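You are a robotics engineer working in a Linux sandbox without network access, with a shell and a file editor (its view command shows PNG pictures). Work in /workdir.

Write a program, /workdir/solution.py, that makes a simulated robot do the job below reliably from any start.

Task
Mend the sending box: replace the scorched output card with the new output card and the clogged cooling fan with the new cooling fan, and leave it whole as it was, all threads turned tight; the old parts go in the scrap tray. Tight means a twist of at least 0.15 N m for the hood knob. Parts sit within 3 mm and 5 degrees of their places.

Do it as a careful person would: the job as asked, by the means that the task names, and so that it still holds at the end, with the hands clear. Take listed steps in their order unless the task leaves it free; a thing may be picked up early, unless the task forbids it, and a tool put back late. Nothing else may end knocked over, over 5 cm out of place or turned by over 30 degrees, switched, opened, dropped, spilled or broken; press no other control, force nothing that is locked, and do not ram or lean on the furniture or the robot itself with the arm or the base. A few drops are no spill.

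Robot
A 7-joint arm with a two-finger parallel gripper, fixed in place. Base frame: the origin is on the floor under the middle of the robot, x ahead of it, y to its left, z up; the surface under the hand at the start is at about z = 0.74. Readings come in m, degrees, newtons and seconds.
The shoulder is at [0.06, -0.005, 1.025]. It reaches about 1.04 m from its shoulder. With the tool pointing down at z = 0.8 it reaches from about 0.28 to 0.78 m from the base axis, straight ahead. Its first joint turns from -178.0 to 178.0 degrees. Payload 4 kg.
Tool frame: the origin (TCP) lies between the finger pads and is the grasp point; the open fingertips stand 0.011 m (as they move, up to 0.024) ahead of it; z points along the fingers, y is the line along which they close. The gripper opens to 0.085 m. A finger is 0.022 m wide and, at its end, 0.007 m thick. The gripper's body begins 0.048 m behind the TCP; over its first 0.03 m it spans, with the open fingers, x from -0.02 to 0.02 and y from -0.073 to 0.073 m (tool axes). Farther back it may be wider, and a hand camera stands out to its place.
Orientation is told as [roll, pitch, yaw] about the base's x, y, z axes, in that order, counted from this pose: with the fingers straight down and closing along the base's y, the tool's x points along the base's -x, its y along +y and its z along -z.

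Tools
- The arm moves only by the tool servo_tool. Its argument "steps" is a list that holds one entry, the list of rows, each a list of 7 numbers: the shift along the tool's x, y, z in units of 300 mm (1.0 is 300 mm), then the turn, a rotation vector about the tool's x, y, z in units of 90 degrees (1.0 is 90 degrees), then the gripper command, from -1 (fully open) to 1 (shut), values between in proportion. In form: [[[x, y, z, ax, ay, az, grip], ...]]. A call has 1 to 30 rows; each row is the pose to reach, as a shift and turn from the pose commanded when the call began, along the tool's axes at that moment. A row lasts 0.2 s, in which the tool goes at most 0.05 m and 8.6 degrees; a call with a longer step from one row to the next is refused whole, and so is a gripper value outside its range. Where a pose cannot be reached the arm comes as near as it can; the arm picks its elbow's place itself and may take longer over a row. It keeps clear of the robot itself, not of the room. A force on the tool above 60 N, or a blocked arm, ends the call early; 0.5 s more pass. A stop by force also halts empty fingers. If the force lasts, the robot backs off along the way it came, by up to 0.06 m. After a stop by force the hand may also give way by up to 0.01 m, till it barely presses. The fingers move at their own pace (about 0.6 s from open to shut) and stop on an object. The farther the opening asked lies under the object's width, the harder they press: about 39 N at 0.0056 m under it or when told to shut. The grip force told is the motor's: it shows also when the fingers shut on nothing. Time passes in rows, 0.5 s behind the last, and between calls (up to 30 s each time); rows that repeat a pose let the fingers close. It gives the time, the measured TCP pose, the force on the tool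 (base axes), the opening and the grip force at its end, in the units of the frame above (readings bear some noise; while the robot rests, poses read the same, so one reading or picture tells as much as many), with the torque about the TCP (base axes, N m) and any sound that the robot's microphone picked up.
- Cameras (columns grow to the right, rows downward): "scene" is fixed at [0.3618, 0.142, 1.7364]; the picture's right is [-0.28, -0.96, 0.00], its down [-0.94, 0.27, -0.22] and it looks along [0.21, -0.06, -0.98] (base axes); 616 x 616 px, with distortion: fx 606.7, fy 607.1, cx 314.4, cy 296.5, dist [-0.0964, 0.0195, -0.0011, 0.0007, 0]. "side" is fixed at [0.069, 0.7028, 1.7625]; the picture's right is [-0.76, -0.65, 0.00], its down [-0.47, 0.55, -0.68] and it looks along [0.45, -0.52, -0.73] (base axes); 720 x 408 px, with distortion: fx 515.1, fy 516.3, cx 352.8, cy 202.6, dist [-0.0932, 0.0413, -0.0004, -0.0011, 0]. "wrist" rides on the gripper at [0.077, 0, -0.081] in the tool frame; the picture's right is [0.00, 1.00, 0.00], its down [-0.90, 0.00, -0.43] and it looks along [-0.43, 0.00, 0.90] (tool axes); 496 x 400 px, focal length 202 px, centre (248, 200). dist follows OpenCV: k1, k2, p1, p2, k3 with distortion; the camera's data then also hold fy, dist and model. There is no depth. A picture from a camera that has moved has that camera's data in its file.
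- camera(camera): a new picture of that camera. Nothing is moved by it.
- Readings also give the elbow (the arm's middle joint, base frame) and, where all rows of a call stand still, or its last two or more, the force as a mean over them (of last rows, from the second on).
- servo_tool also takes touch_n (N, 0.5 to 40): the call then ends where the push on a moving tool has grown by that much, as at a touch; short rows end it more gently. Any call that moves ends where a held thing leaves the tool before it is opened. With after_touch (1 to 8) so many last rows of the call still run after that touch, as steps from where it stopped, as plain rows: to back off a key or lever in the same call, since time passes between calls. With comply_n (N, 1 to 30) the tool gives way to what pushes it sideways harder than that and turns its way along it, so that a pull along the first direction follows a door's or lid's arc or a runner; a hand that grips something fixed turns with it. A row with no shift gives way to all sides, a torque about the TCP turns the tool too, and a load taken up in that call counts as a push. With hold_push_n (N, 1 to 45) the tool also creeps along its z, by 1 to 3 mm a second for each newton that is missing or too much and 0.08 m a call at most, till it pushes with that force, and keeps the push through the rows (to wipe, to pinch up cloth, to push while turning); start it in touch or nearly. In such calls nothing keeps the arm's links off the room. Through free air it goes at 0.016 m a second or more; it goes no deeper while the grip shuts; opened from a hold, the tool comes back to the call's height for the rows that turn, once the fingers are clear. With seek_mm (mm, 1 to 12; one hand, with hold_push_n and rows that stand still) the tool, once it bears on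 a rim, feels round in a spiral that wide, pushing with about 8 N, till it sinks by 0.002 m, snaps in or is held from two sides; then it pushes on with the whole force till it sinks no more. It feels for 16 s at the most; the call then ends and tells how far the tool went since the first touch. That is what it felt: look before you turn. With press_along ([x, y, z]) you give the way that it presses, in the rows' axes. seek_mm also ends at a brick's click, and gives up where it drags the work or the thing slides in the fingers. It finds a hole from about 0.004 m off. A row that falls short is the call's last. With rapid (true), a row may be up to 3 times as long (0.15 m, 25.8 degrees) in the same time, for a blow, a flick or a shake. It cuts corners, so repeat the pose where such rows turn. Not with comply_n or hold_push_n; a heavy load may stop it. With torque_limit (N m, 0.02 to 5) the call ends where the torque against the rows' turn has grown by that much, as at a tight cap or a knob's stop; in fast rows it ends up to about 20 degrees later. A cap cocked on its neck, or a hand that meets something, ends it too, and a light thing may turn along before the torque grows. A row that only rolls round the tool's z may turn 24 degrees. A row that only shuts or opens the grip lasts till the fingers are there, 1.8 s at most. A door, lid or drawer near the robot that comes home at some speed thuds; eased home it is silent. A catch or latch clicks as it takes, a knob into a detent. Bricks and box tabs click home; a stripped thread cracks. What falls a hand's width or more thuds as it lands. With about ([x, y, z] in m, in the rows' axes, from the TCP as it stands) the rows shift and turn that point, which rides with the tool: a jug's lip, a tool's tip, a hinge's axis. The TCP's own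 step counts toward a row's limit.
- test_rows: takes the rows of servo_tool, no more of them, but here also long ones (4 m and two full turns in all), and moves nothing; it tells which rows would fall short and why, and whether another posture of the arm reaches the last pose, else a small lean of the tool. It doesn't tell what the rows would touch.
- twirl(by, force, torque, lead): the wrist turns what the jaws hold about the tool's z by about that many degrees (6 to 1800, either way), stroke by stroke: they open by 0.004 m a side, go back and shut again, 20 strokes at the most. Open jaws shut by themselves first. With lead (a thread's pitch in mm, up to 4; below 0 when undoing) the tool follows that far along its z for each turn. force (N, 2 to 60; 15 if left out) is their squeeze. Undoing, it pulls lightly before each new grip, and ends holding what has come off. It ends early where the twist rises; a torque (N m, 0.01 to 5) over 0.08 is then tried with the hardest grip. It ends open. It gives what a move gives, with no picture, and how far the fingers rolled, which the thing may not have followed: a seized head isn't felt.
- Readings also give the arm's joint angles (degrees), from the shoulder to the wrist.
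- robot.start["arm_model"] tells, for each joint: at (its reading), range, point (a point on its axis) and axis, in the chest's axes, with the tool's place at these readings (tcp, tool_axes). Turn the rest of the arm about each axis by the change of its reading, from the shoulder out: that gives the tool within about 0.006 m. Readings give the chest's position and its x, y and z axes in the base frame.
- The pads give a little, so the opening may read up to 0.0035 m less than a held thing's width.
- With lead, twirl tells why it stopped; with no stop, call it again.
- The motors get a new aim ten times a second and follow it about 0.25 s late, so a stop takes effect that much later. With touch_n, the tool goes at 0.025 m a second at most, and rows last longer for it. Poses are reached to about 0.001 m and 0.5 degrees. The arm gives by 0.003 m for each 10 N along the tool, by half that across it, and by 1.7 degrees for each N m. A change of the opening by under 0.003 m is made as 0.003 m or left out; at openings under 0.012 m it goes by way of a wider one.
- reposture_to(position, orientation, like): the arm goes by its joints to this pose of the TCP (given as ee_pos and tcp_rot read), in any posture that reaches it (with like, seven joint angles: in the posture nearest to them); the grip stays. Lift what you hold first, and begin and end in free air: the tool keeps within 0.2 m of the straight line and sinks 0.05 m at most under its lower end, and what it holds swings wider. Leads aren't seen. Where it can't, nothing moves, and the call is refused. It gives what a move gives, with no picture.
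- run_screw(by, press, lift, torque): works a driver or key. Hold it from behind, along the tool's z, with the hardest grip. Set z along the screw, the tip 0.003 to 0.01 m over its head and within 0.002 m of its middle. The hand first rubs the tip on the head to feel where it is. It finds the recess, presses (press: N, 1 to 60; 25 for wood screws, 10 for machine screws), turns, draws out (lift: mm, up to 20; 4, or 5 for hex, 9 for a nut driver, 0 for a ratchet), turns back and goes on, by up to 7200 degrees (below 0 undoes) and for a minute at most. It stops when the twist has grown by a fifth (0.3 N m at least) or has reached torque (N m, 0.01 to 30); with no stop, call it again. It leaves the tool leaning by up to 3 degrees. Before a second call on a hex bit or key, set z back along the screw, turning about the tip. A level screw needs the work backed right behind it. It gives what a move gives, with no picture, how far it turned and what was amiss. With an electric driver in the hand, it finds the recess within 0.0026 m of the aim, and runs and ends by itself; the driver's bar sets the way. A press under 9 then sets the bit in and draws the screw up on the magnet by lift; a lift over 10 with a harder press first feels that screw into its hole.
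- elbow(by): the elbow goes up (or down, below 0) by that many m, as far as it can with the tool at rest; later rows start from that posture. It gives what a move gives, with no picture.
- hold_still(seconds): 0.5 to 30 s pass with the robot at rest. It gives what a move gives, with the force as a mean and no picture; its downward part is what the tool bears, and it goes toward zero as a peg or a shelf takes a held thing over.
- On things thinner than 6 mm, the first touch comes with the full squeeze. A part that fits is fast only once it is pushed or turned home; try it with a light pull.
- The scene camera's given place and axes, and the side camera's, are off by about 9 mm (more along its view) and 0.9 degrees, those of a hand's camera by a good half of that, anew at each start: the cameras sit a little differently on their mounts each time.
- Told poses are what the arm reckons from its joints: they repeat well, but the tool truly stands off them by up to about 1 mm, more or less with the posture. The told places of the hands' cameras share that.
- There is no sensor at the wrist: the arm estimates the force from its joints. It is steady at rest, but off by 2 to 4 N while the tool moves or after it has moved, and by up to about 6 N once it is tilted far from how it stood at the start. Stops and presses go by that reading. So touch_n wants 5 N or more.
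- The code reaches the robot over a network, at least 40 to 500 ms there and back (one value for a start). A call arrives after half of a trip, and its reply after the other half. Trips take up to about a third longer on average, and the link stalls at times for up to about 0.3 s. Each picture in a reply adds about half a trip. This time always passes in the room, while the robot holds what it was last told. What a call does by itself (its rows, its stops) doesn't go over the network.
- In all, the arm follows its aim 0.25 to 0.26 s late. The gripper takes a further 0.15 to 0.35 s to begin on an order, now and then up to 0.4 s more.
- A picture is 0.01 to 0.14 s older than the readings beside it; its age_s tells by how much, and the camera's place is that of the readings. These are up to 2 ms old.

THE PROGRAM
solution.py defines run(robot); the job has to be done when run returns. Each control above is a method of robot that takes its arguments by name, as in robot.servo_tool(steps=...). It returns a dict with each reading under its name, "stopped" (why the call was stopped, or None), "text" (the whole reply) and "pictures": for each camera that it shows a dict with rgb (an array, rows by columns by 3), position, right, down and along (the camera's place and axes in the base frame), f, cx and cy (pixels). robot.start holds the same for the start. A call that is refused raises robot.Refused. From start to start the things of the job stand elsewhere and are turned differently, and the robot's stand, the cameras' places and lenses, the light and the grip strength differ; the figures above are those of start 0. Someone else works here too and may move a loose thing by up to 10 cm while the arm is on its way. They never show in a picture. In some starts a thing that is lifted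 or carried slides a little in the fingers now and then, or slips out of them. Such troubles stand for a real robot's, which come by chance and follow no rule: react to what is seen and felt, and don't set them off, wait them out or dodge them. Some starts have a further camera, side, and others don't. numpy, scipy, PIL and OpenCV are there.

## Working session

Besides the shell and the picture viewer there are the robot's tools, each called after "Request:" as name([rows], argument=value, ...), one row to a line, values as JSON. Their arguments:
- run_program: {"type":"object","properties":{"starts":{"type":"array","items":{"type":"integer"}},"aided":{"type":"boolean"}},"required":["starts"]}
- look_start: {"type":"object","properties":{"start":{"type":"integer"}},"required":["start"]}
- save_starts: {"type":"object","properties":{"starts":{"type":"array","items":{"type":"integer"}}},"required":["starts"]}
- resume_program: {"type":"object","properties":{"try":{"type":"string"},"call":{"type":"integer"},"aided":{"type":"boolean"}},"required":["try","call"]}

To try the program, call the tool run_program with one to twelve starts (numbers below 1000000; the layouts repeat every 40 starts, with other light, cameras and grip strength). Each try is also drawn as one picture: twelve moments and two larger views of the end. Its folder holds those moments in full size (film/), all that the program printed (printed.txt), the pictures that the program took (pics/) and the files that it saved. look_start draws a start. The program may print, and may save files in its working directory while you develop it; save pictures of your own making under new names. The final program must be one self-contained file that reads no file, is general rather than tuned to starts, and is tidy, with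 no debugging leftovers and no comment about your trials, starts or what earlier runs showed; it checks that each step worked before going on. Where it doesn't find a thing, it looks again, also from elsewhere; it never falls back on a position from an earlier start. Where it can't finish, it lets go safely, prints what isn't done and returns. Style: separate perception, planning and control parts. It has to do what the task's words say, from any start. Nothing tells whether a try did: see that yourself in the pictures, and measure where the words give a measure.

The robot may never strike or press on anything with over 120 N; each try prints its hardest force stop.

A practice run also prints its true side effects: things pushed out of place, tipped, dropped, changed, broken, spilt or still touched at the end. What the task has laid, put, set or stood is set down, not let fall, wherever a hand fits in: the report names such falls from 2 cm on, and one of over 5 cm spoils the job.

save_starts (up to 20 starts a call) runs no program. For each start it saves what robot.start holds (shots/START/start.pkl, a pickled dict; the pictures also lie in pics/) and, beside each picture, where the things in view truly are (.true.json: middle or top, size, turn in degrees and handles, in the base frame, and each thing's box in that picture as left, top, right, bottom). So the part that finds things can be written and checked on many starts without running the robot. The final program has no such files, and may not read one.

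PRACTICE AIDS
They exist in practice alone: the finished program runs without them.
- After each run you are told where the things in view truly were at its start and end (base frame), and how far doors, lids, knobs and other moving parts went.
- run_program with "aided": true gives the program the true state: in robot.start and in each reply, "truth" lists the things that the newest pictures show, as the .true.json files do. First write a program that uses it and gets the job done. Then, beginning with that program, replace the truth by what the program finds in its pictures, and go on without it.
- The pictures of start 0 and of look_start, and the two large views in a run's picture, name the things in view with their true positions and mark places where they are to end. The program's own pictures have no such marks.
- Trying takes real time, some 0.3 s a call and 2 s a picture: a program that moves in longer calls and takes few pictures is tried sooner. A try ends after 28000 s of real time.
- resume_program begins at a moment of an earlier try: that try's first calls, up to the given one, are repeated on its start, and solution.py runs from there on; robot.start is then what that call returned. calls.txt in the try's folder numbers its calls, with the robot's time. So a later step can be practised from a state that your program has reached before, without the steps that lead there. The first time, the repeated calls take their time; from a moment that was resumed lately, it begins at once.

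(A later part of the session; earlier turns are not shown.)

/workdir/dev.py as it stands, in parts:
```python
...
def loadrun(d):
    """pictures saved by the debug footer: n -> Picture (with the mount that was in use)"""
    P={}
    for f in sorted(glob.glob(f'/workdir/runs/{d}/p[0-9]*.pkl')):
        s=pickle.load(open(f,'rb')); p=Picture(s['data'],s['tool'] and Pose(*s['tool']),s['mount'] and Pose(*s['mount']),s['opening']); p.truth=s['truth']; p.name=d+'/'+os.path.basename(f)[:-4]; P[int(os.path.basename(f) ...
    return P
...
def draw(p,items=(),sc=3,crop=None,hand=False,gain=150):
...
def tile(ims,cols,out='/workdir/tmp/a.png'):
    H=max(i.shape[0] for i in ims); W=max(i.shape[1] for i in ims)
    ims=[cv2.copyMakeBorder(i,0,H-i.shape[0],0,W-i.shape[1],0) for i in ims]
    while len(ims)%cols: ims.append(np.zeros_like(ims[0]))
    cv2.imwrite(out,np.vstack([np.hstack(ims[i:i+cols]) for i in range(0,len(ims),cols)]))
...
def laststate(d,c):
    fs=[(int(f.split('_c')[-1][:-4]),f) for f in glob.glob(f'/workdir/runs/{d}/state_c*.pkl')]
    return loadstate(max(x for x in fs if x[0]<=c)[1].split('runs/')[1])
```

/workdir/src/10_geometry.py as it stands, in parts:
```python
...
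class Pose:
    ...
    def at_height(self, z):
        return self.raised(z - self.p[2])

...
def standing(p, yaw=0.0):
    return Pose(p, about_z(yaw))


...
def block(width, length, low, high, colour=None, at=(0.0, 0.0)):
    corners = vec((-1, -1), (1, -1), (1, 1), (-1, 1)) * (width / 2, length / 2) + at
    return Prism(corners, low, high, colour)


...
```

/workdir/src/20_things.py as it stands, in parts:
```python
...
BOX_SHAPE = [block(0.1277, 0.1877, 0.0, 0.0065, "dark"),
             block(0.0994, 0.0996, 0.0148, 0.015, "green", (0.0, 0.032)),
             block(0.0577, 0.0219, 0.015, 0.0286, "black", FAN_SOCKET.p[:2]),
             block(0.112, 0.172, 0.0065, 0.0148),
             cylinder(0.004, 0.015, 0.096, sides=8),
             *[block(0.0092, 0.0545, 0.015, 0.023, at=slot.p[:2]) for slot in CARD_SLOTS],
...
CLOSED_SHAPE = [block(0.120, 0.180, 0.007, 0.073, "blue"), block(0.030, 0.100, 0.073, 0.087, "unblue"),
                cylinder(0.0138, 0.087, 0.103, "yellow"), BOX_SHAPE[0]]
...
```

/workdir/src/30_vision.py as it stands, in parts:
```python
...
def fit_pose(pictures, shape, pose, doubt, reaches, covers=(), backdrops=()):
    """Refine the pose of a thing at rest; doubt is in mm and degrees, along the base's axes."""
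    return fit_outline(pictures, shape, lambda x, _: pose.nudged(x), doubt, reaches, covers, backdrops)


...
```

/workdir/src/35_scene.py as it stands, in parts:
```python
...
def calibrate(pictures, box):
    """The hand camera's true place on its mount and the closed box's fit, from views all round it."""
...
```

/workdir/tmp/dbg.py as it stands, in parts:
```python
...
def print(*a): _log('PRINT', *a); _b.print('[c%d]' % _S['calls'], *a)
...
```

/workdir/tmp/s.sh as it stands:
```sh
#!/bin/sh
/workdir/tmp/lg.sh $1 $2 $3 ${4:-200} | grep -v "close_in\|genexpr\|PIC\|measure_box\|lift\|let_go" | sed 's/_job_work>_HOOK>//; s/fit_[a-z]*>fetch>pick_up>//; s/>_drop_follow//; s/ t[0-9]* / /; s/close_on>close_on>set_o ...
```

```bash
cd /workdir && cat tmp/lg.sh; grep -n "=== done\|INJECT\|PRINT" runs/039_start77/log.txt | cut -c1-150; grep -n "push_card_home\|height_over\|pose_in_hand" runs/039_start77/log.txt | sed 's/_job_work>//; s/fit_part>//' | cut -c1-210 | head -90
```

```text
#!/bin/sh
# tmp/lg.sh rundir from to : log lines between call numbers
awk -v a=$2 -v b=$3 '/^c[0-9]+ /{n=substr($1,2)+0} n>=a && n<=b' /workdir/runs/$1/log.txt | grep -v "look_from>go\|PIC.*look_from" | sed 's/ q [-0-9. ]* \([a-z]\)/ \1/; s/ q [-0-9. ]*$//' | cut -c1-${4:-200}
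17:=== done find the box c13
30:=== done find the tray and the spare parts c19
51:=== done take off the hood knob c35
71:=== done take off the hood c50
79:=== done tell the scorched card from the sound one c54
108:=== done put the scorched card in the scrap tray c75
126:INJECT drop new card 10 35 [651.9 133.9 853.9] y-25.4 t0.1
129:PRINT fit the new card: injected drop of new card
195:PRINT The new card did not go in.
227:PRINT The new card did not go in.
235:PRINT fit the new card: the new card sits too awkwardly in the fingers
305:PRINT The new card did not go in.
312:PRINT fit the new card: the new card sits too awkwardly in the fingers
314:PRINT fit the new card: the held thing slipped out of the fingers
381:PRINT The new card did not go in.
388:PRINT fit the new card: the new card sits too awkwardly in the fingers
460:PRINT The new card did not go in.
467:PRINT fit the new card: the new card sits too awkwardly in the fingers
468:PRINT Giving up: could not fit the new card. Not done: fit the new card; put the clogged fan in the scrap tray; fit the new fan; put the hood back
48:    height_over 1.9 off [-0.06 -0.46]
68:    height_over 0.2 off [-0.04  0.12]
100:    height_over -0.5 off [ 0.14 -0.3 ]
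172:    pose_in_hand NEW_CARD [ 0.4  0.2 23.8] moved [ 0.17  0.16 -0.52] rot [ 0.05  0.29 -0.02] supp 1.00 n 42 spread [0.25 0.27 1.3 ] 0.0s
177:c126 t533 push_card_home>feel>_drop_follow [0.6837, -0.0238, 0.801] [0.0, -50.5, 0.8] F [0.6, -0.1, 2.2] w 0.0561 41.8 q -30.5 -39.7 -144.4 stopped in row 15: TOUCH
178:    height_over 7.4 off [-0.47 -0.2 ]
179:c127 t534 push_card_home>press>_drop_follow [0.6833, -0.024, 0.8009] [0.0, -50.7, 0.9] F [-0.2, 0.0, 5.6] w 0.0561 41.6 q -30.7 -40.1 -144.5 
180:c128 t536 push_card_home>press>_drop_follow [0.6834, -0.024, 0.8009] [0.0, -50.9, 0.9] F [-1.6, -0.5, 8.1] w 0.0561 41.4 q -30.7 -40.4 -144.5 
181:c129 t537 push_card_home>press>_drop_follow [0.6837, -0.0238, 0.8009] [-0.1, -50.7, 0.4] F [-2.3, -1.0, 10.5] w 0.0561 41.9 q -30.5 -40.4 -144.5 
182:c130 t538 push_card_home>press>_drop_follow [0.684, -0.0238, 0.8009] [0.0, -50.9, 0.4] F [-3.7, 0.2, 14.0] w 0.0561 41.9 q -30.6 -40.7 -144.5 
183:c131 t539 push_card_home>press>_drop_follow [0.684, -0.0238, 0.8008] [-0.1, -51.2, 0.4] F [-2.9, 0.3, 15.4] w 0.0561 41.6 q -30.7 -41.3 -144.7 
184:c132 t540 push_card_home>press>_drop_follow [0.6846, -0.0241, 0.8005] [-0.1, -51.4, 0.5] F [-3.1, 0.2, 17.9] w 0.0561 42.1 q -30.8 -41.6 -144.7 
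185:c133 t541 push_card_home>press>_drop_follow [0.6863, -0.024, 0.8004] [-0.1, -51.7, 0.5] F [-1.9, 0.4, 19.5] w 0.0561 41.6 q -30.8 -41.9 -144.7 
186:c134 t542 push_card_home>press>_drop_follow [0.6867, -0.024, 0.8003] [-0.1, -51.9, 0.5] F [-1.3, -0.2, 22.5] w 0.0561 42.0 q -30.9 -42.4 -144.8 
187:c135 t544 push_card_home>press>_drop_follow [0.6879, -0.0241, 0.7999] [-0.1, -52.1, 0.5] F [-1.1, -0.2, 23.9] w 0.0561 41.3 q -31.0 -42.5 -144.8 
188:c136 t545 push_card_home>press>_drop_follow [0.6887, -0.0241, 0.7996] [-0.1, -52.4, 0.5] F [0.0, 0.5, 27.0] w 0.0561 42.5 q -31.1 -43.0 -144.8 
189:c137 t546 push_card_home>press>_drop_follow [0.6902, -0.0239, 0.7993] [-0.2, -52.6, 0.6] F [1.1, 0.2, 27.7] w 0.0561 42.0 q -31.1 -43.3 -144.8 
190:c138 t547 push_card_home>press>_drop_follow [0.6913, -0.0241, 0.7988] [-0.2, -52.8, 0.6] F [2.1, 1.0, 28.2] w 0.0561 41.9 q -31.1 -43.5 -144.8 
191:c139 t548 push_card_home>press>_drop_follow [0.693, -0.024, 0.7982] [-0.3, -53.1, 0.7] F [3.2, 1.0, 29.0] w 0.0561 42.0 q -31.1 -43.9 -144.8 
192:c140 t549 push_card_home>press>_drop_follow [0.6945, -0.024, 0.7973] [-0.5, -53.3, 0.8] F [5.9, 1.4, 29.9] w 0.0561 41.6 q -31.1 -44.2 -144.8 
193:c141 t550 push_card_home>press>_drop_follow [0.6958, -0.024, 0.7963] [-0.5, -53.5, 0.8] F [8.7, 1.4, 31.7] w 0.0561 41.6 q -31.1 -44.5 -144.8 
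194:c142 t552 push_card_home>press>_drop_follow [0.6956, -0.024, 0.7964] [-0.4, -53.1, 0.7] F [13.2, 1.4, 19.3] w 0.0561 42.1 q -31.1 -43.8 -144.6 
202:    pose_in_hand NEW_CARD [-0.2  0.1 21.9] moved [-0.56 -0.01 -1.87] rot [0.01 5.8  0.04] supp 1.00 n 84 spread [0.2  0.3  1.93] 0.5s
209:c154 t600 push_card_home>feel>_drop_follow [0.6829, -0.0239, 0.7954] [-0.3, -56.3, 0.9] F [-0.4, 1.4, 1.3] w 0.0561 41.6 q -52.1 -56.9 -121.7 stopped in row 18: TOUCH
210:    height_over 5.2 off [ 0.59 -0.14]
211:c155 t602 push_card_home>press>_drop_follow [0.6828, -0.0239, 0.7954] [-0.4, -56.5, 1.0] F [-1.8, 1.2, 3.8] w 0.0561 41.6 q -52.0 -57.2 -121.7 
212:c156 t603 push_card_home>press>_drop_follow [0.6827, -0.0239, 0.7953] [-0.5, -56.6, 1.1] F [-3.0, 1.2, 6.8] w 0.0561 41.7 q -52.0 -57.4 -121.8 
213:c157 t604 push_card_home>press>_drop_follow [0.6829, -0.0241, 0.7947] [-0.5, -56.8, 1.1] F [-2.7, 0.4, 9.4] w 0.0561 40.9 q -52.0 -57.6 -121.8 
214:c158 t605 push_card_home>press>_drop_follow [0.6831, -0.024, 0.7939] [-0.4, -56.8, 1.2] F [-1.8, 0.1, 10.9] w 0.0561 41.6 q -51.9 -57.3 -121.8 
215:c159 t606 push_card_home>press>_drop_follow [0.6833, -0.024, 0.7936] [-0.4, -56.9, 1.3] F [-2.8, -0.2, 13.0] w 0.0561 41.5 q -51.9 -57.3 -121.8 
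216:c160 t608 push_card_home>press>_drop_follow [0.6842, -0.0241, 0.7932] [-0.4, -57.1, 1.3] F [-3.5, -1.3, 15.1] w 0.0561 42.0 q -51.9 -57.6 -121.8 
217:c161 t609 push_card_home>press>_drop_follow [0.6852, -0.024, 0.7925] [-0.5, -57.4, 1.3] F [-3.4, -1.4, 19.7] w 0.0561 41.8 q -51.8 -58.0 -121.9 
218:c162 t610 push_card_home>press>_drop_follow [0.686, -0.024, 0.792] [-0.6, -57.6, 1.4] F [-1.4, 2.1, 20.0] w 0.0561 42.1 q -51.8 -58.3 -122.0 
219:c163 t611 push_card_home>press>_drop_follow [0.687, -0.0237, 0.7913] [-0.7, -57.9, 1.4] F [-0.4, 1.2, 20.5] w 0.0561 42.0 q -51.7 -58.7 -122.0 
220:c164 t612 push_card_home>press>_drop_follow [0.6873, -0.0239, 0.7906] [-0.8, -58.1, 1.5] F [2.2, 1.8, 23.8] w 0.0561 41.8 q -51.6 -58.9 -122.1 
221:c165 t613 push_card_home>press>_drop_follow [0.6875, -0.024, 0.7902] [-0.7, -58.2, 1.4] F [1.5, 0.2, 24.1] w 0.0561 42.2 q -51.6 -58.9 -122.1 
222:c166 t614 push_card_home>press>_drop_follow [0.6879, -0.0239, 0.7901] [-0.6, -58.3, 1.3] F [-0.4, 2.0, 27.6] w 0.0561 42.0 q -51.6 -59.1 -122.2 
223:c167 t615 push_card_home>press>_drop_follow [0.6879, -0.0239, 0.7899] [-0.6, -58.5, 1.3] F [-1.3, 2.5, 29.8] w 0.0561 42.1 q -51.6 -59.4 -122.3 
224:c168 t616 push_card_home>press>_drop_follow [0.688, -0.0239, 0.7897] [-0.7, -58.7, 1.4] F [-2.6, 1.7, 33.0] w 0.0561 41.8 q -51.6 -59.6 -122.3 
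225:c169 t618 push_card_home>press>_drop_follow [0.6879, -0.0239, 0.7893] [-0.8, -58.9, 1.5] F [-2.9, 0.9, 35.6] w 0.0561 42.1 q -51.5 -60.0 -122.4 
226:c170 t619 push_card_home>press>_drop_follow [0.688, -0.0239, 0.7894] [-0.7, -58.2, 1.3] F [5.1, 3.6, 20.7] w 0.0561 41.4 q -51.6 -59.1 -122.1 
234:    pose_in_hand NEW_CARD [-0.3  0.1 22.5] moved [-0.07 -0.01  0.59] rot [ 0.    7.49 -0.01] supp 1.00 n 87 spread [0.19 0.3  0.94] 0.7s
259:    height_over 0.0 off [ 0.14 -0.  ]
282:    pose_in_hand NEW_CARD [ 1.6  0.2 25.6] moved [ 0.58  0.2  -0.11] rot [ 0.13  0.21 -0.17] supp 0.98 n 42 spread [0.26 0.28 1.28] 0.1s
287:c215 t753 push_card_home>feel>_drop_follow [0.6784, -0.0258, 0.8035] [0.6, -50.2, 1.2] F [1.2, 1.4, 1.7] w 0.0561 41.5 q 40.7 48.8 -46.1 stopped in row 14: TOUCH
288:    height_over 7.7 off [-0.13 -0.53]
289:c216 t754 push_card_home>press>_drop_follow [0.679, -0.0256, 0.8035] [0.1, -50.1, 1.5] F [0.3, 1.6, 4.8] w 0.0561 41.7 q 40.8 48.4 -46.1 
290:c217 t755 push_card_home>press>_drop_follow [0.6791, -0.0256, 0.8034] [0.0, -50.3, 1.6] F [-0.8, 1.3, 8.1] w 0.0561 41.9 q 40.9 48.6 -45.9 
291:c218 t756 push_card_home>press>_drop_follow [0.6793, -0.0256, 0.8034] [0.0, -50.4, 1.6] F [-2.1, 1.6, 11.3] w 0.0561 41.7 q 40.9 48.8 -45.8 
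292:c219 t757 push_card_home>press>_drop_follow [0.6794, -0.0256, 0.8033] [0.0, -50.7, 1.5] F [-2.3, 0.5, 14.1] w 0.0561 41.8 q 41.0 49.2 -45.7 
293:c220 t758 push_card_home>press>_drop_follow [0.6803, -0.0255, 0.8032] [0.0, -50.9, 1.5] F [-2.1, 1.4, 16.1] w 0.0561 42.3 q 41.0 49.6 -45.5 
294:c221 t760 push_card_home>press>_drop_follow [0.6814, -0.0254, 0.803] [0.1, -51.2, 1.5] F [-2.0, 0.8, 18.6] w 0.0561 42.0 q 40.9 49.9 -45.4 
295:c222 t761 push_card_home>press>_drop_follow [0.6818, -0.0254, 0.8029] [0.1, -51.3, 1.5] F [-1.7, 0.6, 19.0] w 0.0561 42.6 q 40.9 50.2 -45.2 
296:c223 t762 push_card_home>press>_drop_follow [0.6825, -0.0253, 0.8026] [0.1, -51.6, 1.6] F [-1.1, 0.7, 20.7] w 0.0561 42.0 q 41.0 50.7 -45.1 
297:c224 t763 push_card_home>press>_drop_follow [0.6842, -0.0253, 0.8024] [0.2, -51.9, 1.5] F [0.4, -0.4, 23.3] w 0.0561 41.7 q 40.9 50.9 -45.0 
298:c225 t764 push_card_home>press>_drop_follow [0.6846, -0.0253, 0.8022] [0.2, -52.2, 1.6] F [1.8, 0.1, 26.0] w 0.0561 42.2 q 40.9 51.4 -44.8 
299:c226 t765 push_card_home>press>_drop_follow [0.6861, -0.0253, 0.8017] [0.3, -52.3, 1.5] F [3.4, -0.5, 27.2] w 0.0561 41.6 q 40.9 51.5 -44.8 
300:c227 t766 push_card_home>press>_drop_follow [0.6875, -0.0253, 0.8012] [0.3, -52.6, 1.4] F [5.4, 0.8, 29.6] w 0.0561 42.2 q 40.8 51.8 -44.7 
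301:c228 t768 push_card_home>press>_drop_follow [0.6888, -0.0254, 0.8006] [0.4, -52.9, 1.4] F [6.4, 0.7, 31.0] w 0.0561 42.0 q 40.8 52.2 -44.6 
302:c229 t769 push_card_home>press>_drop_follow [0.6902, -0.0251, 0.7998] [0.4, -53.1, 1.3] F [7.6, 0.3, 31.8] w 0.0561 42.5 q 40.8 52.4 -44.5 
303:c230 t770 push_card_home>press>_drop_follow [0.6909, -0.025, 0.7994] [0.5, -53.2, 1.3] F [8.1, 1.0, 32.6] w 0.0561 41.9 q 40.7 52.6 -44.5 
304:c231 t771 push_card_home>press>_drop_follow [0.6908, -0.025, 0.7995] [0.5, -52.7, 1.4] F [12.3, 1.0, 19.7] w 0.0561 42.1 q 40.6 51.8 -44.7 
311:    pose_in_hand NEW_CARD [ 1.3  0.  23.4] moved [-0.23 -0.16 -2.15] rot [ 0.01  9.96 -0.08] supp 0.98 n 95 spread [0.18 0.28 0.81] 0.3s
358:    pose_in_hand NEW_CARD [ 1.6  0.1 24.3] moved [0.94 0.14 0.11] rot [ 0.14  0.08 -0.19] supp 0.98 n 45 spread [0.27 0.28 1.33] 0.0s
363:c274 t909 push_card_home>feel>_drop_follow [0.6795, -0.0258, 0.8024] [0.5, -50.6, 1.2] F [0.4, 1.7, 3.0] w 0.0561 42.5 q 37.8 48.0 -42.9 stopped in row 14: TOUCH
364:    height_over 7.6 off [ 0.1  -0.51]
365:c275 t910 push_card_home>press>_drop_follow [0.6797, -0.0258, 0.8023] [0.5, -50.7, 1.2] F [-0.3, 1.3, 5.2] w 0.0561 42.0 q 37.9 48.3 -42.8 
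366:c276 t911 push_card_home>press>_drop_follow [0.6798, -0.0258, 0.8023] [0.5, -50.9, 1.2] F [-1.5, 1.2, 8.4] w 0.0561 41.6 q 37.9 48.5 -42.7 
367:c277 t912 push_card_home>press>_drop_follow [0.6798, -0.0258, 0.8022] [0.5, -51.1, 1.1] F [-2.2, 0.2, 10.8] w 0.0561 41.4 q 37.9 48.8 -42.5 
368:c278 t913 push_card_home>press>_drop_follow [0.6806, -0.0257, 0.8024] [0.5, -50.8, 1.1] F [-4.3, 1.9, 13.0] w 0.0561 41.3 q 37.8 48.1 -42.8 
369:c279 t914 push_card_home>press>_drop_follow [0.681, -0.0257, 0.8023] [0.5, -51.0, 1.0] F [-3.9, 1.5, 15.3] w 0.0561 42.0 q 37.9 48.5 -42.6 
370:c280 t916 push_card_home>press>_drop_follow [0.6815, -0.0258, 0.8023] [0.5, -51.3, 1.0] F [-4.4, 2.2, 17.7] w 0.0561 42.1 q 37.9 48.8 -42.5 
371:c281 t917 push_card_home>press>_drop_follow [0.6828, -0.0257, 0.8017] [0.5, -51.7, 0.9] F [-2.0, 0.3, 20.0] w 0.0561 41.9 q 38.0 49.5 -42.3 
372:c282 t918 push_card_home>press>_drop_follow [0.683, -0.0257, 0.8017] [0.5, -51.8, 0.8] F [-2.9, 1.1, 21.6] w 0.0561 42.2 q 38.0 49.6 -42.3 
373:c283 t919 push_card_home>press>_drop_follow [0.6839, -0.0257, 0.8018] [0.6, -52.0, 0.8] F [-2.5, 0.6, 24.1] w 0.0561 41.8 q 38.0 49.9 -42.2 
374:c284 t920 push_card_home>press>_drop_follow [0.6857, -0.0256, 0.801] [0.6, -52.3, 0.8] F [-0.9, 0.7, 26.1] w 0.0561 42.1 q 38.0 50.2 -42.1 
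375:c285 t921 push_card_home>press>_drop_follow [0.6872, -0.0256, 0.8004] [0.7, -52.7, 0.7] F [0.6, 1.6, 27.9] w 0.0561 41.5 q 38.0 50.7 -41.9 
376:c286 t922 push_card_home>press>_drop_follow [0.6883, -0.0257, 0.8004] [0.7, -52.8, 0.7] F [2.0, 1.3, 27.9] w 0.0561 41.7 q 37.9 50.7 -42.0 
377:c287 t924 push_card_home>press>_drop_follow [0.6899, -0.0254, 0.7993] [0.7, -53.0, 0.7] F [4.3, 1.0, 29.1] w 0.0561 42.5 q 37.9 51.0 -41.9 
378:c288 t925 push_card_home>press>_drop_follow [0.6903, -0.0254, 0.7991] [0.7, -53.3, 0.7] F [5.7, 1.0, 30.5] w 0.0561 42.0 q 37.9 51.4 -41.7 
379:c289 t926 push_card_home>press>_drop_follow [0.6929, -0.0255, 0.7978] [0.7, -53.4, 0.8] F [8.0, -0.1, 31.2] w 0.0561 42.0 q 37.8 51.6 -41.7 
380:c290 t927 push_card_home>press>_drop_follow [0.6926, -0.0255, 0.798] [0.7, -53.0, 0.8] F [13.3, -0.8, 19.2] w 0.0561 42.0 q 37.7 50.9 -41.9 
387:    pose_in_hand NEW_CARD [ 1.3  0.1 21.5] moved [-0.32  0.01 -2.73] rot [ 0.12 11.36 -0.14] supp 1.00 n 83 spread [0.17 0.27 0.93] 0.3s
392:    height_over -0.4 off [-0.05  0.26]
414:    height_over -0.8 off [ 0.8  -0.58]
437:    pose_in_hand NEW_CARD [ 2.   0.2 25.2] moved [ 1.16  0.17 -0.47] rot [-0.07  0.34  0.09] supp 0.98 n 43 spread [0.26 0.28 1.38] 0.0s
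442:c335 t1068 push_card_home>feel>_drop_follow [0.6788, -0.0248, 0.8036] [0.0, -50.6, 1.4] F [0.5, 0.6, 2.0] w 0.0561 41.7 q 46.3 51.6 -50.9 stopped in row 14: TOUCH
443:    height_over 7.8 off [-0.07  0.27]
444:c336 t1069 push_card_home>press>_drop_follow [0.6791, -0.0249, 0.8035] [-0.1, -50.8, 1.4] F [-0.1, 0.7, 4.0] w 0.0561 41.6 q 46.3 51.8 -50.8 
445:c337 t1070 push_card_home>press>_drop_follow [0.6793, -0.025, 0.8034] [-0.3, -51.0, 1.5] F [-1.3, 0.9, 7.1] w 0.0561 41.8 q 46.3 51.9 -50.6 
```

```bash
cd /workdir && cat dev.py; cat tmp/kn.py; for d in runs/0{26,27,33,34,39}_start*; do awk -v d=$(basename $d) '/push_card_home>feel/{split($0,a,"\\] \\["); w=$0; sub(/.* w /,"",w); split(w,ww," "); getline n; split(n,nn," "); split(a[2],r,"\\]"); printf "%s w%s rot[%s] h%s off %s %s %s", d, ww[1], r[1], nn[2], nn[4], nn[5], nn[6]; f=1} f&&/snap/{s=$0; sub(/.* F /,"",s); sub(/ w .*/,"",s); printf "  SNAP %s\n", s; f=0} f&&/did not go in/{printf "  FAIL\n"; f=0}' $d/log.txt; done | grep -v "w0.00"
```

```text
import glob,pickle,json,sys,os,time
for f in sorted(glob.glob('/workdir/src/*.py')): exec(compile(open(f).read(),f,'exec'))
def loadold(f,mount=CAMERA_MOUNT):
    s=pickle.load(open(f,'rb')); cam='scene' if 'dist' in s['pic'] else 'wrist'
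    p=Picture(s['pic']) if cam=='scene' else Picture(s['pic'],Pose(s['p'],told_eye(s['pic']).R@CAMERA_MOUNT.R.T),mount,s['width']); p.truth=s.get('truth'); p.name='/'.join(f.split('/')[-2:])[:-4]
    return p
def load012(s):
    c=pickle.load(open('/workdir/tmp/cal.pkl','rb'))[s]; m=CAMERA_MOUNT@Pose(c[0][:3]/1e3,turn(c[0][3:]))
    return {os.path.basename(f)[:-4]:loadold(f,m) for f in sorted(glob.glob(f'/workdir/runs/012_start{s}/*.pkl'))},Pose(*c[1:])
def loadrun(d):
    """pictures saved by the debug footer: n -> Picture (with the mount that was in use)"""
    P={}
    for f in sorted(glob.glob(f'/workdir/runs/{d}/p[0-9]*.pkl')):
        s=pickle.load(open(f,'rb')); p=Picture(s['data'],s['tool'] and Pose(*s['tool']),s['mount'] and Pose(*s['mount']),s['opening']); p.truth=s['truth']; p.name=d+'/'+os.path.basename(f)[:-4]; P[int(os.path.basename(f)[1:4])]=p
    return P
def tr(p,name,near=None):
    c=[x for x in p.truth if x['name']==name and 'centre' in x]
    if near is not None and c: return min(c,key=lambda x:np.linalg.norm(x['centre']-near))
    return c[0] if c else None
def draw(p,items=(),sc=3,crop=None,hand=False,gain=150):
    im=np.clip(p.rgb[:,:,::-1]*gain,0,255).astype(np.uint8)
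    im=cv2.resize(im,None,fx=sc,fy=sc,interpolation=cv2.INTER_CUBIC)
    for shape,pose in items:
        pts,px,n,f=outline_points(p,shape,pose)
        if len(px):
            off,st=edge_offsets(p,px,n,f,2)
            for q,o,s in zip(px,off,st): cv2.circle(im,tuple(np.round(((q+0.5)*sc-0.5)*16).astype(int)),14,(0,255,0) if abs(o)<1 and s>0.025 else (0,0,255),-1,cv2.LINE_AA,4)
    if hand:
        for part in hand_shape(p.opening)[1:]:
            E=p.project(p.tool.to_world(part.points))[part.ends][part.rim(p.tool.to_local(p.eye.p))]
            for u,v in E: cv2.line(im,tuple(((u+.5)*sc).astype(int)),tuple(((v+.5)*sc).astype(int)),(255,255,0),1)
    if crop is not None: x0,y0,x1,y1=crop; im=im[int(y0*sc):int(y1*sc),int(x0*sc):int(x1*sc)]
    im=np.ascontiguousarray(im); cv2.putText(im,getattr(p,'name',''),(4,14),0,0.45,(0,255,255),1)
    return im
def around(p,pt,w=60,h=55):
    c=np.clip(p.project(pt),(w,h),p.size-(w,h)); return (c[0]-w,c[1]-h,c[0]+w,c[1]+h)
def tile(ims,cols,out='/workdir/tmp/a.png'):
    H=max(i.shape[0] for i in ims); W=max(i.shape[1] for i in ims)
    ims=[cv2.copyMakeBorder(i,0,H-i.shape[0],0,W-i.shape[1],0) for i in ims]
    while len(ims)%cols: ims.append(np.zeros_like(ims[0]))
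    cv2.imwrite(out,np.vstack([np.hstack(ims[i:i+cols]) for i in range(0,len(ims),cols)]))
np.set_printoptions(precision=3,suppress=True,linewidth=160)
def loadstate(f):
    s=pickle.load(open('/workdir/runs/'+f,'rb')); b=Bench(); P=lambda t: t and Pose(*t)
    b.level,b.front,b.edges=s['level'],P(s['front']),s['edges']
    for k,t in s['poses'].items(): getattr(b,k).pose=P(t)
    b.seats={getattr(b,k):P(t) for k,t in s['seats'].items()}
    return b,Reach(s['start']),[Picture(d,P(t),P(s['mount']),o) for d,t,o in s['overview']]
def laststate(d,c):
    fs=[(int(f.split('_c')[-1][:-4]),f) for f in glob.glob(f'/workdir/runs/{d}/state_c*.pkl')]
    return loadstate(max(x for x in fs if x[0]<=c)[1].split('runs/')[1])
import pickle,glob,sys
seen=[]
for f in sorted(glob.glob(f'/workdir/runs/{sys.argv[1]}/p[0-9]*.pkl')):
    s=pickle.load(open(f,'rb')); t=[t for t in s['truth'] or [] if t['name']==sys.argv[2] and 'centre' in t]
    if t and (not seen or seen[-1][1:]!=(t[0]['centre'],t[0].get('tilt'))): seen.append((f[-7:-4],t[0]['centre'],t[0].get('tilt')))
print(seen[:14])
026_start48 w0.056 rot[-0.1, 11.6, -179.3] h4.8 off [0.28 0.32]   SNAP [-5.5, -0.2, 11.0]
027_start69 w0.056 rot[0.3, 21.8, -179.2] h4.9 off [-0.3 -0.06]   SNAP [-3.1, 1.7, 9.9]
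027_start70 w0.0561 rot[0.3, -39.5, 0.2] h5.5 off [-0.05 0.46]   SNAP [-3.1, -0.7, 8.4]
027_start74 w0.056 rot[0.3, 22.3, -178.6] h5.2 off [-0.35 -0.08]   SNAP [-2.4, 0.7, 10.5]
033_start62 w0.056 rot[0.0, 11.6, -179.1] h5.0 off [0.08 0.39]   SNAP [-3.5, 0.1, 10.0]
039_start77 w0.0561 rot[0.0, -50.5, 0.8] h7.4 off [-0.47 -0.2 ]  FAIL
039_start77 w0.0561 rot[-0.3, -56.3, 0.9] h5.2 off [ 0.59 -0.14]  FAIL
039_start77 w0.0561 rot[0.6, -50.2, 1.2] h7.7 off [-0.13 -0.53]   FAIL
039_start77 w0.0561 rot[0.5, -50.6, 1.2] h7.6 off [ 0.1 -0.51]  FAIL
039_start77 w0.0561 rot[0.0, -50.6, 1.4] h7.8 off [-0.07 0.27]   FAIL
039_start85 w0.0559 rot[0.0, 12.7, -179.6] h5.5 off [-0.2 -0.06]   SNAP [-2.1, 0.4, 8.8]
039_start86 w0.0559 rot[0.6, -50.2, -0.1] h5.7 off [0.03 0.08]   SNAP [0.0, -1.9, 8.9]
```

```bash
cd /workdir && grep -n "PIC.*hover\|fit measure_box" runs/039_start77/log.txt | sed 's/_job_work>//' | cut -c1-170 | sed -n 1,40p; cat > tmp/q.py <<'E'
from dev import *
P=loadrun('039_start77')
for n in P:
    p=P[n]
    if n>=26 and p.truth:
        o=[(t['name'],t.get('centre'),t.get('turn'),t.get('tilt')) for t in p.truth if t['name'] in ('new output card','sending box')]
        if n in (26,): print(p.truth)
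E
./py tmp/q.py | cut -c1-2500
```

```text
32:    fit measure_box [725.9 -69.  739.8] y0.1 t0.1 x [ 0.14  0.06  0.04  0.01  0.05 -0.01] supp 0.98 n 189
36:    fit measure_box [725.6 -68.9 739.6] y0.2 t0.0 x [-0.26  0.17 -0.15  0.    0.03  0.04] supp 0.96 n 326
56:    fit measure_box [725.9 -69.  739.6] y0.1 t0.1 x [ 0.22 -0.18 -0.17 -0.01 -0.11 -0.04] supp 0.99 n 605
60:    fit measure_box [725.6 -69.4 739.7] y0.1 t0.1 x [-0.25 -0.39  0.02 -0.13 -0.07 -0.01] supp 1.00 n 309
84:    fit measure_box [726.  -69.1 739.6] y0.1 t0.1 x [ 0.53  0.   -0.08 -0.03 -0.06 -0.01] supp 1.00 n 501
88:    fit measure_box [725.7 -69.2 739.9] y0.1 t0.1 x [-0.31 -0.1   0.22 -0.   -0.06 -0.03] supp 1.00 n 353
140:    fit measure_box [725.5 -69.8 739.9] y0.5 t0.1 x [-0.16 -0.55  0.13  0.11  0.02  0.38] supp 1.00 n 612
170:c122 PIC 38 fit_part>hover
171:    fit measure_box [727.  -69.6 739.8] y0.6 t0.1 x [ 1.52  0.21  0.11 -0.06 -0.01  0.12] supp 0.69 n 273
174:c124 PIC 39 fit_part>hover
175:    fit measure_box [727.8 -69.3 739.7] y0.6 t0.1 x [ 0.78  0.22 -0.03 -0.03  0.05 -0.01] supp 0.70 n 247
206:c152 PIC 41 fit_part>hover
207:    fit measure_box [728.4 -69.4 739.7] y0.8 t0.0 x [ 0.63 -0.04 -0.    0.01  0.01  0.17] supp 0.85 n 178
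280:c211 PIC 49 fit_part>hover
281:    fit measure_box [723.6 -69.9 740.2] y1.4 t0.1 x [-4.85 -0.49  0.51 -0.06  0.    0.68] supp 0.71 n 282
284:c213 PIC 50 fit_part>hover
285:    fit measure_box [724.4 -69.7 740.1] y1.5 t0.0 x [ 0.77  0.16  0.4  -0.03  0.03  0.08] supp 0.70 n 253
325:    fit measure_box [722.3 -69.9 740. ] y1.5 t0.2 x [-2.09 -0.2   0.27  0.12  0.1   0.01] supp 1.00 n 778
356:c270 PIC 63 fit_part>hover
357:    fit measure_box [723.6 -69.7 740.2] y1.5 t0.0 x [ 1.36  0.2   0.44 -0.02  0.   -0.05] supp 0.72 n 272
360:c272 PIC 64 fit_part>hover
361:    fit measure_box [724.3 -69.9 740. ] y1.5 t0.0 x [ 0.68 -0.18  0.27 -0.01  0.03  0.01] supp 0.70 n 248
435:c331 PIC 72 fit_part>hover
436:    fit measure_box [723.7 -69.7 740. ] y1.5 t0.1 x [-0.6   0.19  0.28 -0.06  0.    0.01] supp 0.70 n 275
439:c333 PIC 73 fit_part>hover
440:    fit measure_box [724.3 -69.7 740.1] y1.6 t0.1 x [ 0.6  -0.02  0.36 -0.04  0.05  0.08] supp 0.70 n 250
[{'name': 'cooling fan', 'centre': [0.715, 0.125, 0.765], 'size': [0.015, 0.05, 0.05], 'yaw': 133.0, 'tilt': 0, 'foot_top_z': [0.74, 0.79]}, {'name': 'sending box hood', 'centre': [0.559, -0.305, 0.78], 'size': [0.18, 0.12, 0.08], 'yaw': -90.0, 'tilt': 0, 'foot_top_z': [0.74, 0.82]}, {'name': 'output card', 'centre': [0.639, 0.172, 0.766], 'size': [0.056, 0.008, 0.045], 'yaw': -77.0, 'tilt': 1, 'foot_top_z': [0.744, 0.789]}, {'name': 'hood knob', 'centre': [0.597, -0.09, 0.748], 'size': [0.028, 0.028, 0.017], 'yaw': -90.0, 'tilt': 0, 'foot_top_z': [0.74, 0.757]}, {'name': 'scrap tray', 'top': [0.73, -0.305, 0.744], 'size': [0.124, 0.164], 'yaw': -90.0}, {'name': 'spares holder', 'centre': [0.638, 0.172, 0.751], 'size': [0.084, 0.044, 0.022], 'yaw': -77.0, 'tilt': 0, 'foot_top_z': [0.74, 0.762]}, {'name': 'sending box', 'centre': [0.724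, -0.07, 0.788], 'size': [0.188, 0.128, 0.096], 'yaw': -90.0, 'tilt': 0, 'foot_top_z': [0.74, 0.836]}, {'name': 'module puller', 'centre': [0.86, -0.09, 0.772], 'size': [0.032, 0.06, 0.064], 'yaw': 180.0, 'tilt': 0, 'foot_top_z': [0.74, 0.804]}, {'name': 'sending box leaflet', 'centre': [1.005, -0.01, 0.873], 'size': [0.42, 0.193, 0.265], 'yaw': -95.0, 'tilt': 0, 'foot_top_z': [0.74, 1.005]}]
```

```bash
cd /workdir && cat > tmp/q.py <<'E'
from dev import *
P=loadrun('039_start77')
b,reach,_=laststate('039_start77',100)
box=standing((.7255,-.0698,.7398),0.5)
covers=[(t.kind.shape,box@s) for t,s in b.seats.items()]
ims=[]
for n in (38,39):
    p=P[n]
    ims.append(draw(p,[(BOX_SHAPE,box)],sc=2,hand=True))
    f=fit_pose([p],BOX_SHAPE,box,(3,3,.3,.1,.1,2),(8,4,2,2),covers); print(f.x,f.support,f.count,f.spread)
    f=fit_pose([p],BOX_SHAPE,box,(3,3,3,.1,.1,2),(8,4,2,2),covers); print(f.x,f.support,f.count,f.spread)
    print(p.eye.p, p.eye.R[:,2])
tile(ims,1)
E
./py tmp/q.py
```

```text
[ 1.534  0.248  0.049 -0.065 -0.012  0.106] 0.6886446886446886 273 [0.125 0.065 0.084 0.068 0.086 0.08 ]
[ 1.531  0.248  0.053 -0.065 -0.014  0.106] 0.6923076923076923 273 [0.126 0.065 0.087 0.068 0.086 0.08 ]
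[ 0.558 -0.02   0.833] [ 0.971  0.004 -0.237]
[ 2.306  0.47  -0.091 -0.035  0.047  0.092] 0.6991869918699187 246 [0.171 0.089 0.088 0.067 0.086 0.106]
[ 2.321  0.474 -0.106 -0.031  0.052  0.097] 0.6991869918699187 246 [0.173 0.089 0.092 0.067 0.087 0.106]
[ 0.56  -0.022  0.807] [ 0.973  0.014 -0.232]
```

View /workdir/tmp/a.png

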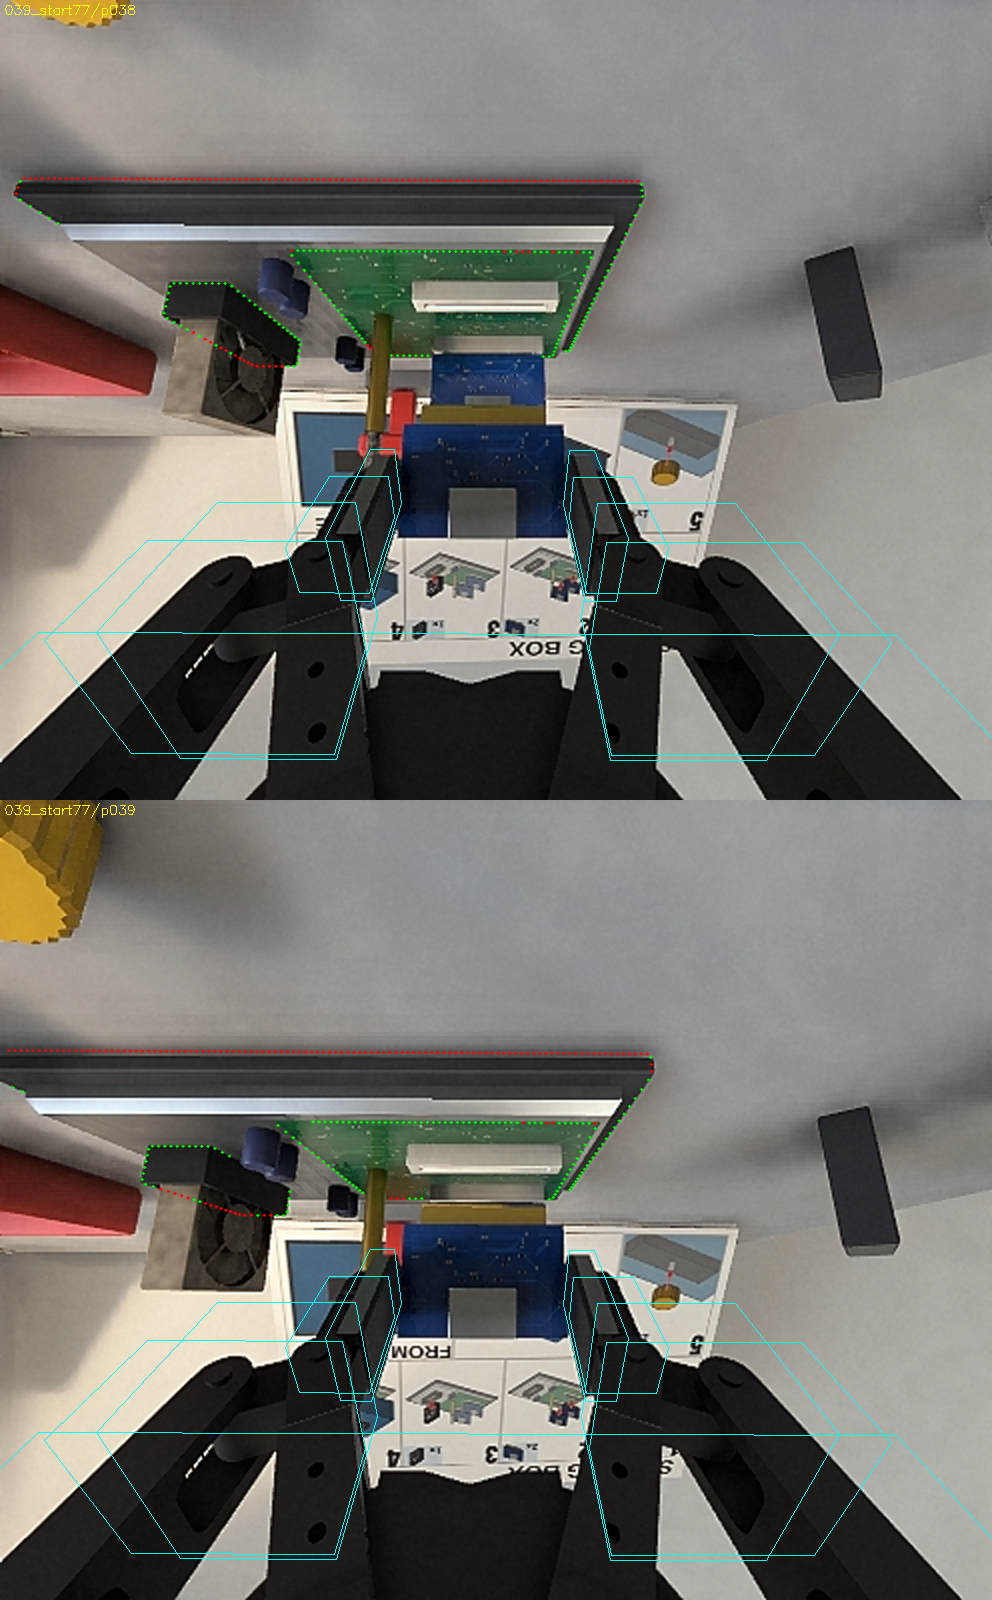

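```bash
cd /workdir && cat > tmp/q.py <<'E'
from dev import *
import re
def trial(run,ns,call,box):
    P=loadrun(run)
    b,reach,_=laststate(run,call)
    covers=[(t.kind.shape,box@s) for t,s in b.seats.items()]
    for low in (0,.0005,.001,.0015,.002):
        sh=[block(0.1277,0.1877,low,0.0065,'dark')]+BOX_SHAPE[1:]
        out=[]
        for n in ns:
            f=fit_pose([P[k] for k in n],sh,box,(3,3,.3,.1,.1,2),(8,4,2,2),covers); out.append('%s %.2f'%(f.x[:3].round(1),f.support))
        print(low,out)
trial('039_start77',[(27,28),(38,),(39,),(41,)],100,standing((.7255,-.0698,.7398),0.5))
E
./py tmp/q.py; grep -n "PIC" runs/039_start77/log.txt | sed -n 20,38p | cut -c1-110
```

```text
0 ['[-0.1 -1.1 -0. ] 1.00', '[1.5 0.2 0. ] 0.69', '[ 2.3  0.5 -0.1] 0.70', '[ 2.9  0.4 -0.1] 0.89']
0.0005 ['[-0.1 -0.9  0. ] 1.00', '[1.  0.2 0. ] 0.72', '[ 1.6  0.5 -0.1] 0.70', '[ 1.9  0.4 -0.1] 0.85']
0.001 ['[-0.2 -0.6  0.1] 1.00', '[0.4 0.2 0. ] 0.77', '[ 0.8  0.5 -0.1] 0.77', '[ 0.9  0.4 -0.1] 0.91']
0.0015 ['[-0.2 -0.4  0.2] 1.00', '[-0.2  0.2  0. ] 0.97', '[-0.   0.5 -0.1] 0.96', '[-0.2  0.4 -0. ] 0.93']
0.002 ['[-0.2 -0.2  0.2] 1.00', '[-0.7  0.2  0. ] 0.99', '[-0.9  0.4 -0. ] 0.99', '[-1.1  0.3 -0. ] 0.96']
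87:c60 PIC 20 scrap>pick_up>take>reach_for>confirm
95:c67 PIC 21 scrap>confirm
104:c73 PIC 22 scrap>find>inspect>look_from
106:c75 PIC 23 scrap>find>inspect>look_from
111:c78 PIC 24 fit_part>fetch>find>inspect>look_from
113:c80 PIC 25 fit_part>fetch>find>inspect>look_from
117:c82 PIC 26 fit_part>fetch>pick_up>take>reach_for>confirm
133:c94 PIC 27 fit_part>fetch>find>look_from
135:c96 PIC 28 fit_part>fetch>find>look_from
137:c98 PIC 29 fit_part>fetch>find>look_from
139:c100 PIC 30 fit_part>fetch>find>look_from
144:c102 PIC 31 fit_part>fetch>find>inspect>look_from
146:c104 PIC 32 fit_part>fetch>find>inspect>look_from
149:c106 PIC 33 fit_part>fetch>find>inspect>look_from
151:c108 PIC 34 fit_part>fetch>find>inspect>look_from
153:c110 PIC 35 fit_part>fetch>find>inspect>look_from
155:c112 PIC 36 fit_part>fetch>find>inspect>look_from
160:c114 PIC 37 fit_part>fetch>pick_up>take>reach_for>confirm
170:c122 PIC 38 fit_part>hover
```

```bash
cd /workdir && cat > tmp/q.py <<'E'
from dev import *
import re
from multiprocessing import Pool
variants=[(0,.1277,.1877,.0065),(.001,.1277,.1877,.0065),(.0015,.1277,.1877,.0065),(.002,.1277,.1877,.0065),(.0015,.128,.188,.0065),(.002,.128,.188,.0065),(.0015,.128,.188,.007),(.0015,.128,.188,.006)]
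def one(run):
    P=loadrun(run); L=open(f'/workdir/runs/{run}/log.txt').read().split('\n')
    a=[int(l.split(' c')[-1]) for l in L if l.startswith('=== done tell')][0]; e=[int(l.split(' c')[-1]) for l in L if l.startswith('=== done fit the new fan')][0]
    pics=[(int(l.split()[0][1:]),int(l.split()[2])) for l in L if ' PIC ' in l and ('hover' in l or 'find_box' in l or ('reach_for>confirm' in l and 'scrap' in l))]
    pics=[(c,n) for c,n in pics if a<c<e]
    # calibration with each variant
    b0,_,_=laststate(run,14); cal=[int(l.split()[2]) for l in L if ' PIC ' in l and 'discover_box>look_from' in l or ' PIC ' in l and 'discover_box>' in l and 'look_from' in l][-6:]
    out=[]
    for low,w,l,h in variants:
        plate=block(w,l,low,h,'dark'); CLOSED_SHAPE[3]=plate
        mount,fit=calibrate([P[n] for n in cal],b0.box.pose)
        xs=[]
        for c,n in pics:
            b,_,_=laststate(run,c); box=laststate(run,a)[0].box.pose.at_height(fit.pose.p[2])
            covers=[(t.kind.shape,box@s) for t,s in b.seats.items()]
            P[n].eye=P[n].tool@mount
            f=fit_pose([P[n]],[plate]+BOX_SHAPE[1:],box,(3,3,.3,.1,.1,2),(8,4,2,2),covers); xs.append([*f.x[:2],f.x[5],f.support])
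        xs=np.array(xs); out.append([*xs[:,:3].std(axis=0),xs[:,3].mean(),fit.support,fit.pose.p[2]*1e3-740,*fit.x[4:]])
    return np.array(out)
runs=['033_start%d'%i for i in (54,55,56,58,59,60,61,62,64,65,66)]+['027_start70','027_start69','027_start74']
R=np.array(Pool(4).map(one,runs))
for v,r in zip(variants,R.mean(axis=0)): print(v,r)
E
nproc; time ./py tmp/q.py
```

```text
2multiprocessing.pool.RemoteTraceback: 
"""
Traceback (most recent call last):
  File "/workdir/tmp/q.py", line 11, in one
    b0,_,_=laststate(run,14); cal=[int(l.split()[2]) for l in L if ' PIC ' in l and 'discover_box>look_from' in l or ' PIC ' in l and 'discover_box>' in l and 'look_from' in l][-6:]
           ~~~~~~~~~^^^^^^^^
  File "/workdir/dev.py", line 51, in laststate
    return loadstate(max(x for x in fs if x[0]<=c)[1].split('runs/')[1])
                     ~~~^^^^^^^^^^^^^^^^^^^^^^^^^^
ValueError: max() iterable argument is empty
"""

The above exception was the direct cause of the following exception:

Traceback (most recent call last):
  File "/workdir/tmp/q.py", line 25, in <module>
    R=np.array(Pool(4).map(one,runs))
               ~~~~~~~~~~~^^^^^^^^^^
ValueError: max() iterable argument is empty

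real	2m21.171s
user	3m12.648s
sys	0m9.868s
```

```bash
cd /workdir && sed -i "s/b0,_,_=laststate(run,14);/b0,_,_=laststate(run,[int(l.split(' c')[-1]) for l in L if l.startswith('=== done')][0]);/; s/Pool(4)/Pool(2)/; s/            b,_,_=laststate(run,c); box=laststate(run,a)\[0\].box.pose.at_height(fit.pose.p\[2\])/            b=B[c]; box=ba.box.pose.at_height(fit.pose.p[2])/; s/^    out=\[\]/    out=[]; B={c:laststate(run,c)[0] for c,n in pics}; ba=laststate(run,a)[0]/" tmp/q.py; export OMP_NUM_THREADS=1 OPENBLAS_NUM_THREADS=1; time ./py tmp/q.py
```

```text
(0, 0.1277, 0.1877, 0.0065) [ 0.385  0.284  0.221  0.951  0.955 -0.706 -1.919 -0.609  3.953  0.138 -0.02  -0.08 ]
(0.001, 0.1277, 0.1877, 0.0065) [ 0.369  0.238  0.221  0.953  0.955 -0.705 -1.918 -0.611  3.953  0.137 -0.02  -0.08 ]
(0.0015, 0.1277, 0.1877, 0.0065) [ 0.363  0.225  0.221  0.954  0.955 -0.707 -1.916 -0.61   3.956  0.137 -0.021 -0.08 ]
(0.002, 0.1277, 0.1877, 0.0065) [ 0.358  0.22   0.22   0.954  0.955 -0.709 -1.913 -0.61   3.96   0.138 -0.022 -0.08 ]
(0.0015, 0.128, 0.188, 0.0065) [ 0.366  0.269  0.221  0.955  0.952 -0.695 -1.95  -0.611  3.918  0.137 -0.008 -0.08 ]
(0.002, 0.128, 0.188, 0.0065) [ 0.36   0.249  0.221  0.955  0.952 -0.692 -1.951 -0.612  3.915  0.137 -0.008 -0.08 ]
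(0.0015, 0.128, 0.188, 0.007) [ 0.369  0.294  0.222  0.954  0.952 -0.694 -1.952 -0.611  3.916  0.137 -0.007 -0.08 ]
(0.0015, 0.128, 0.188, 0.006) [ 0.365  0.247  0.221  0.954  0.953 -0.695 -1.949 -0.612  3.92   0.137 -0.008 -0.08 ]
real	1m17.725s
user	1m46.537s
sys	0m4.336s
```

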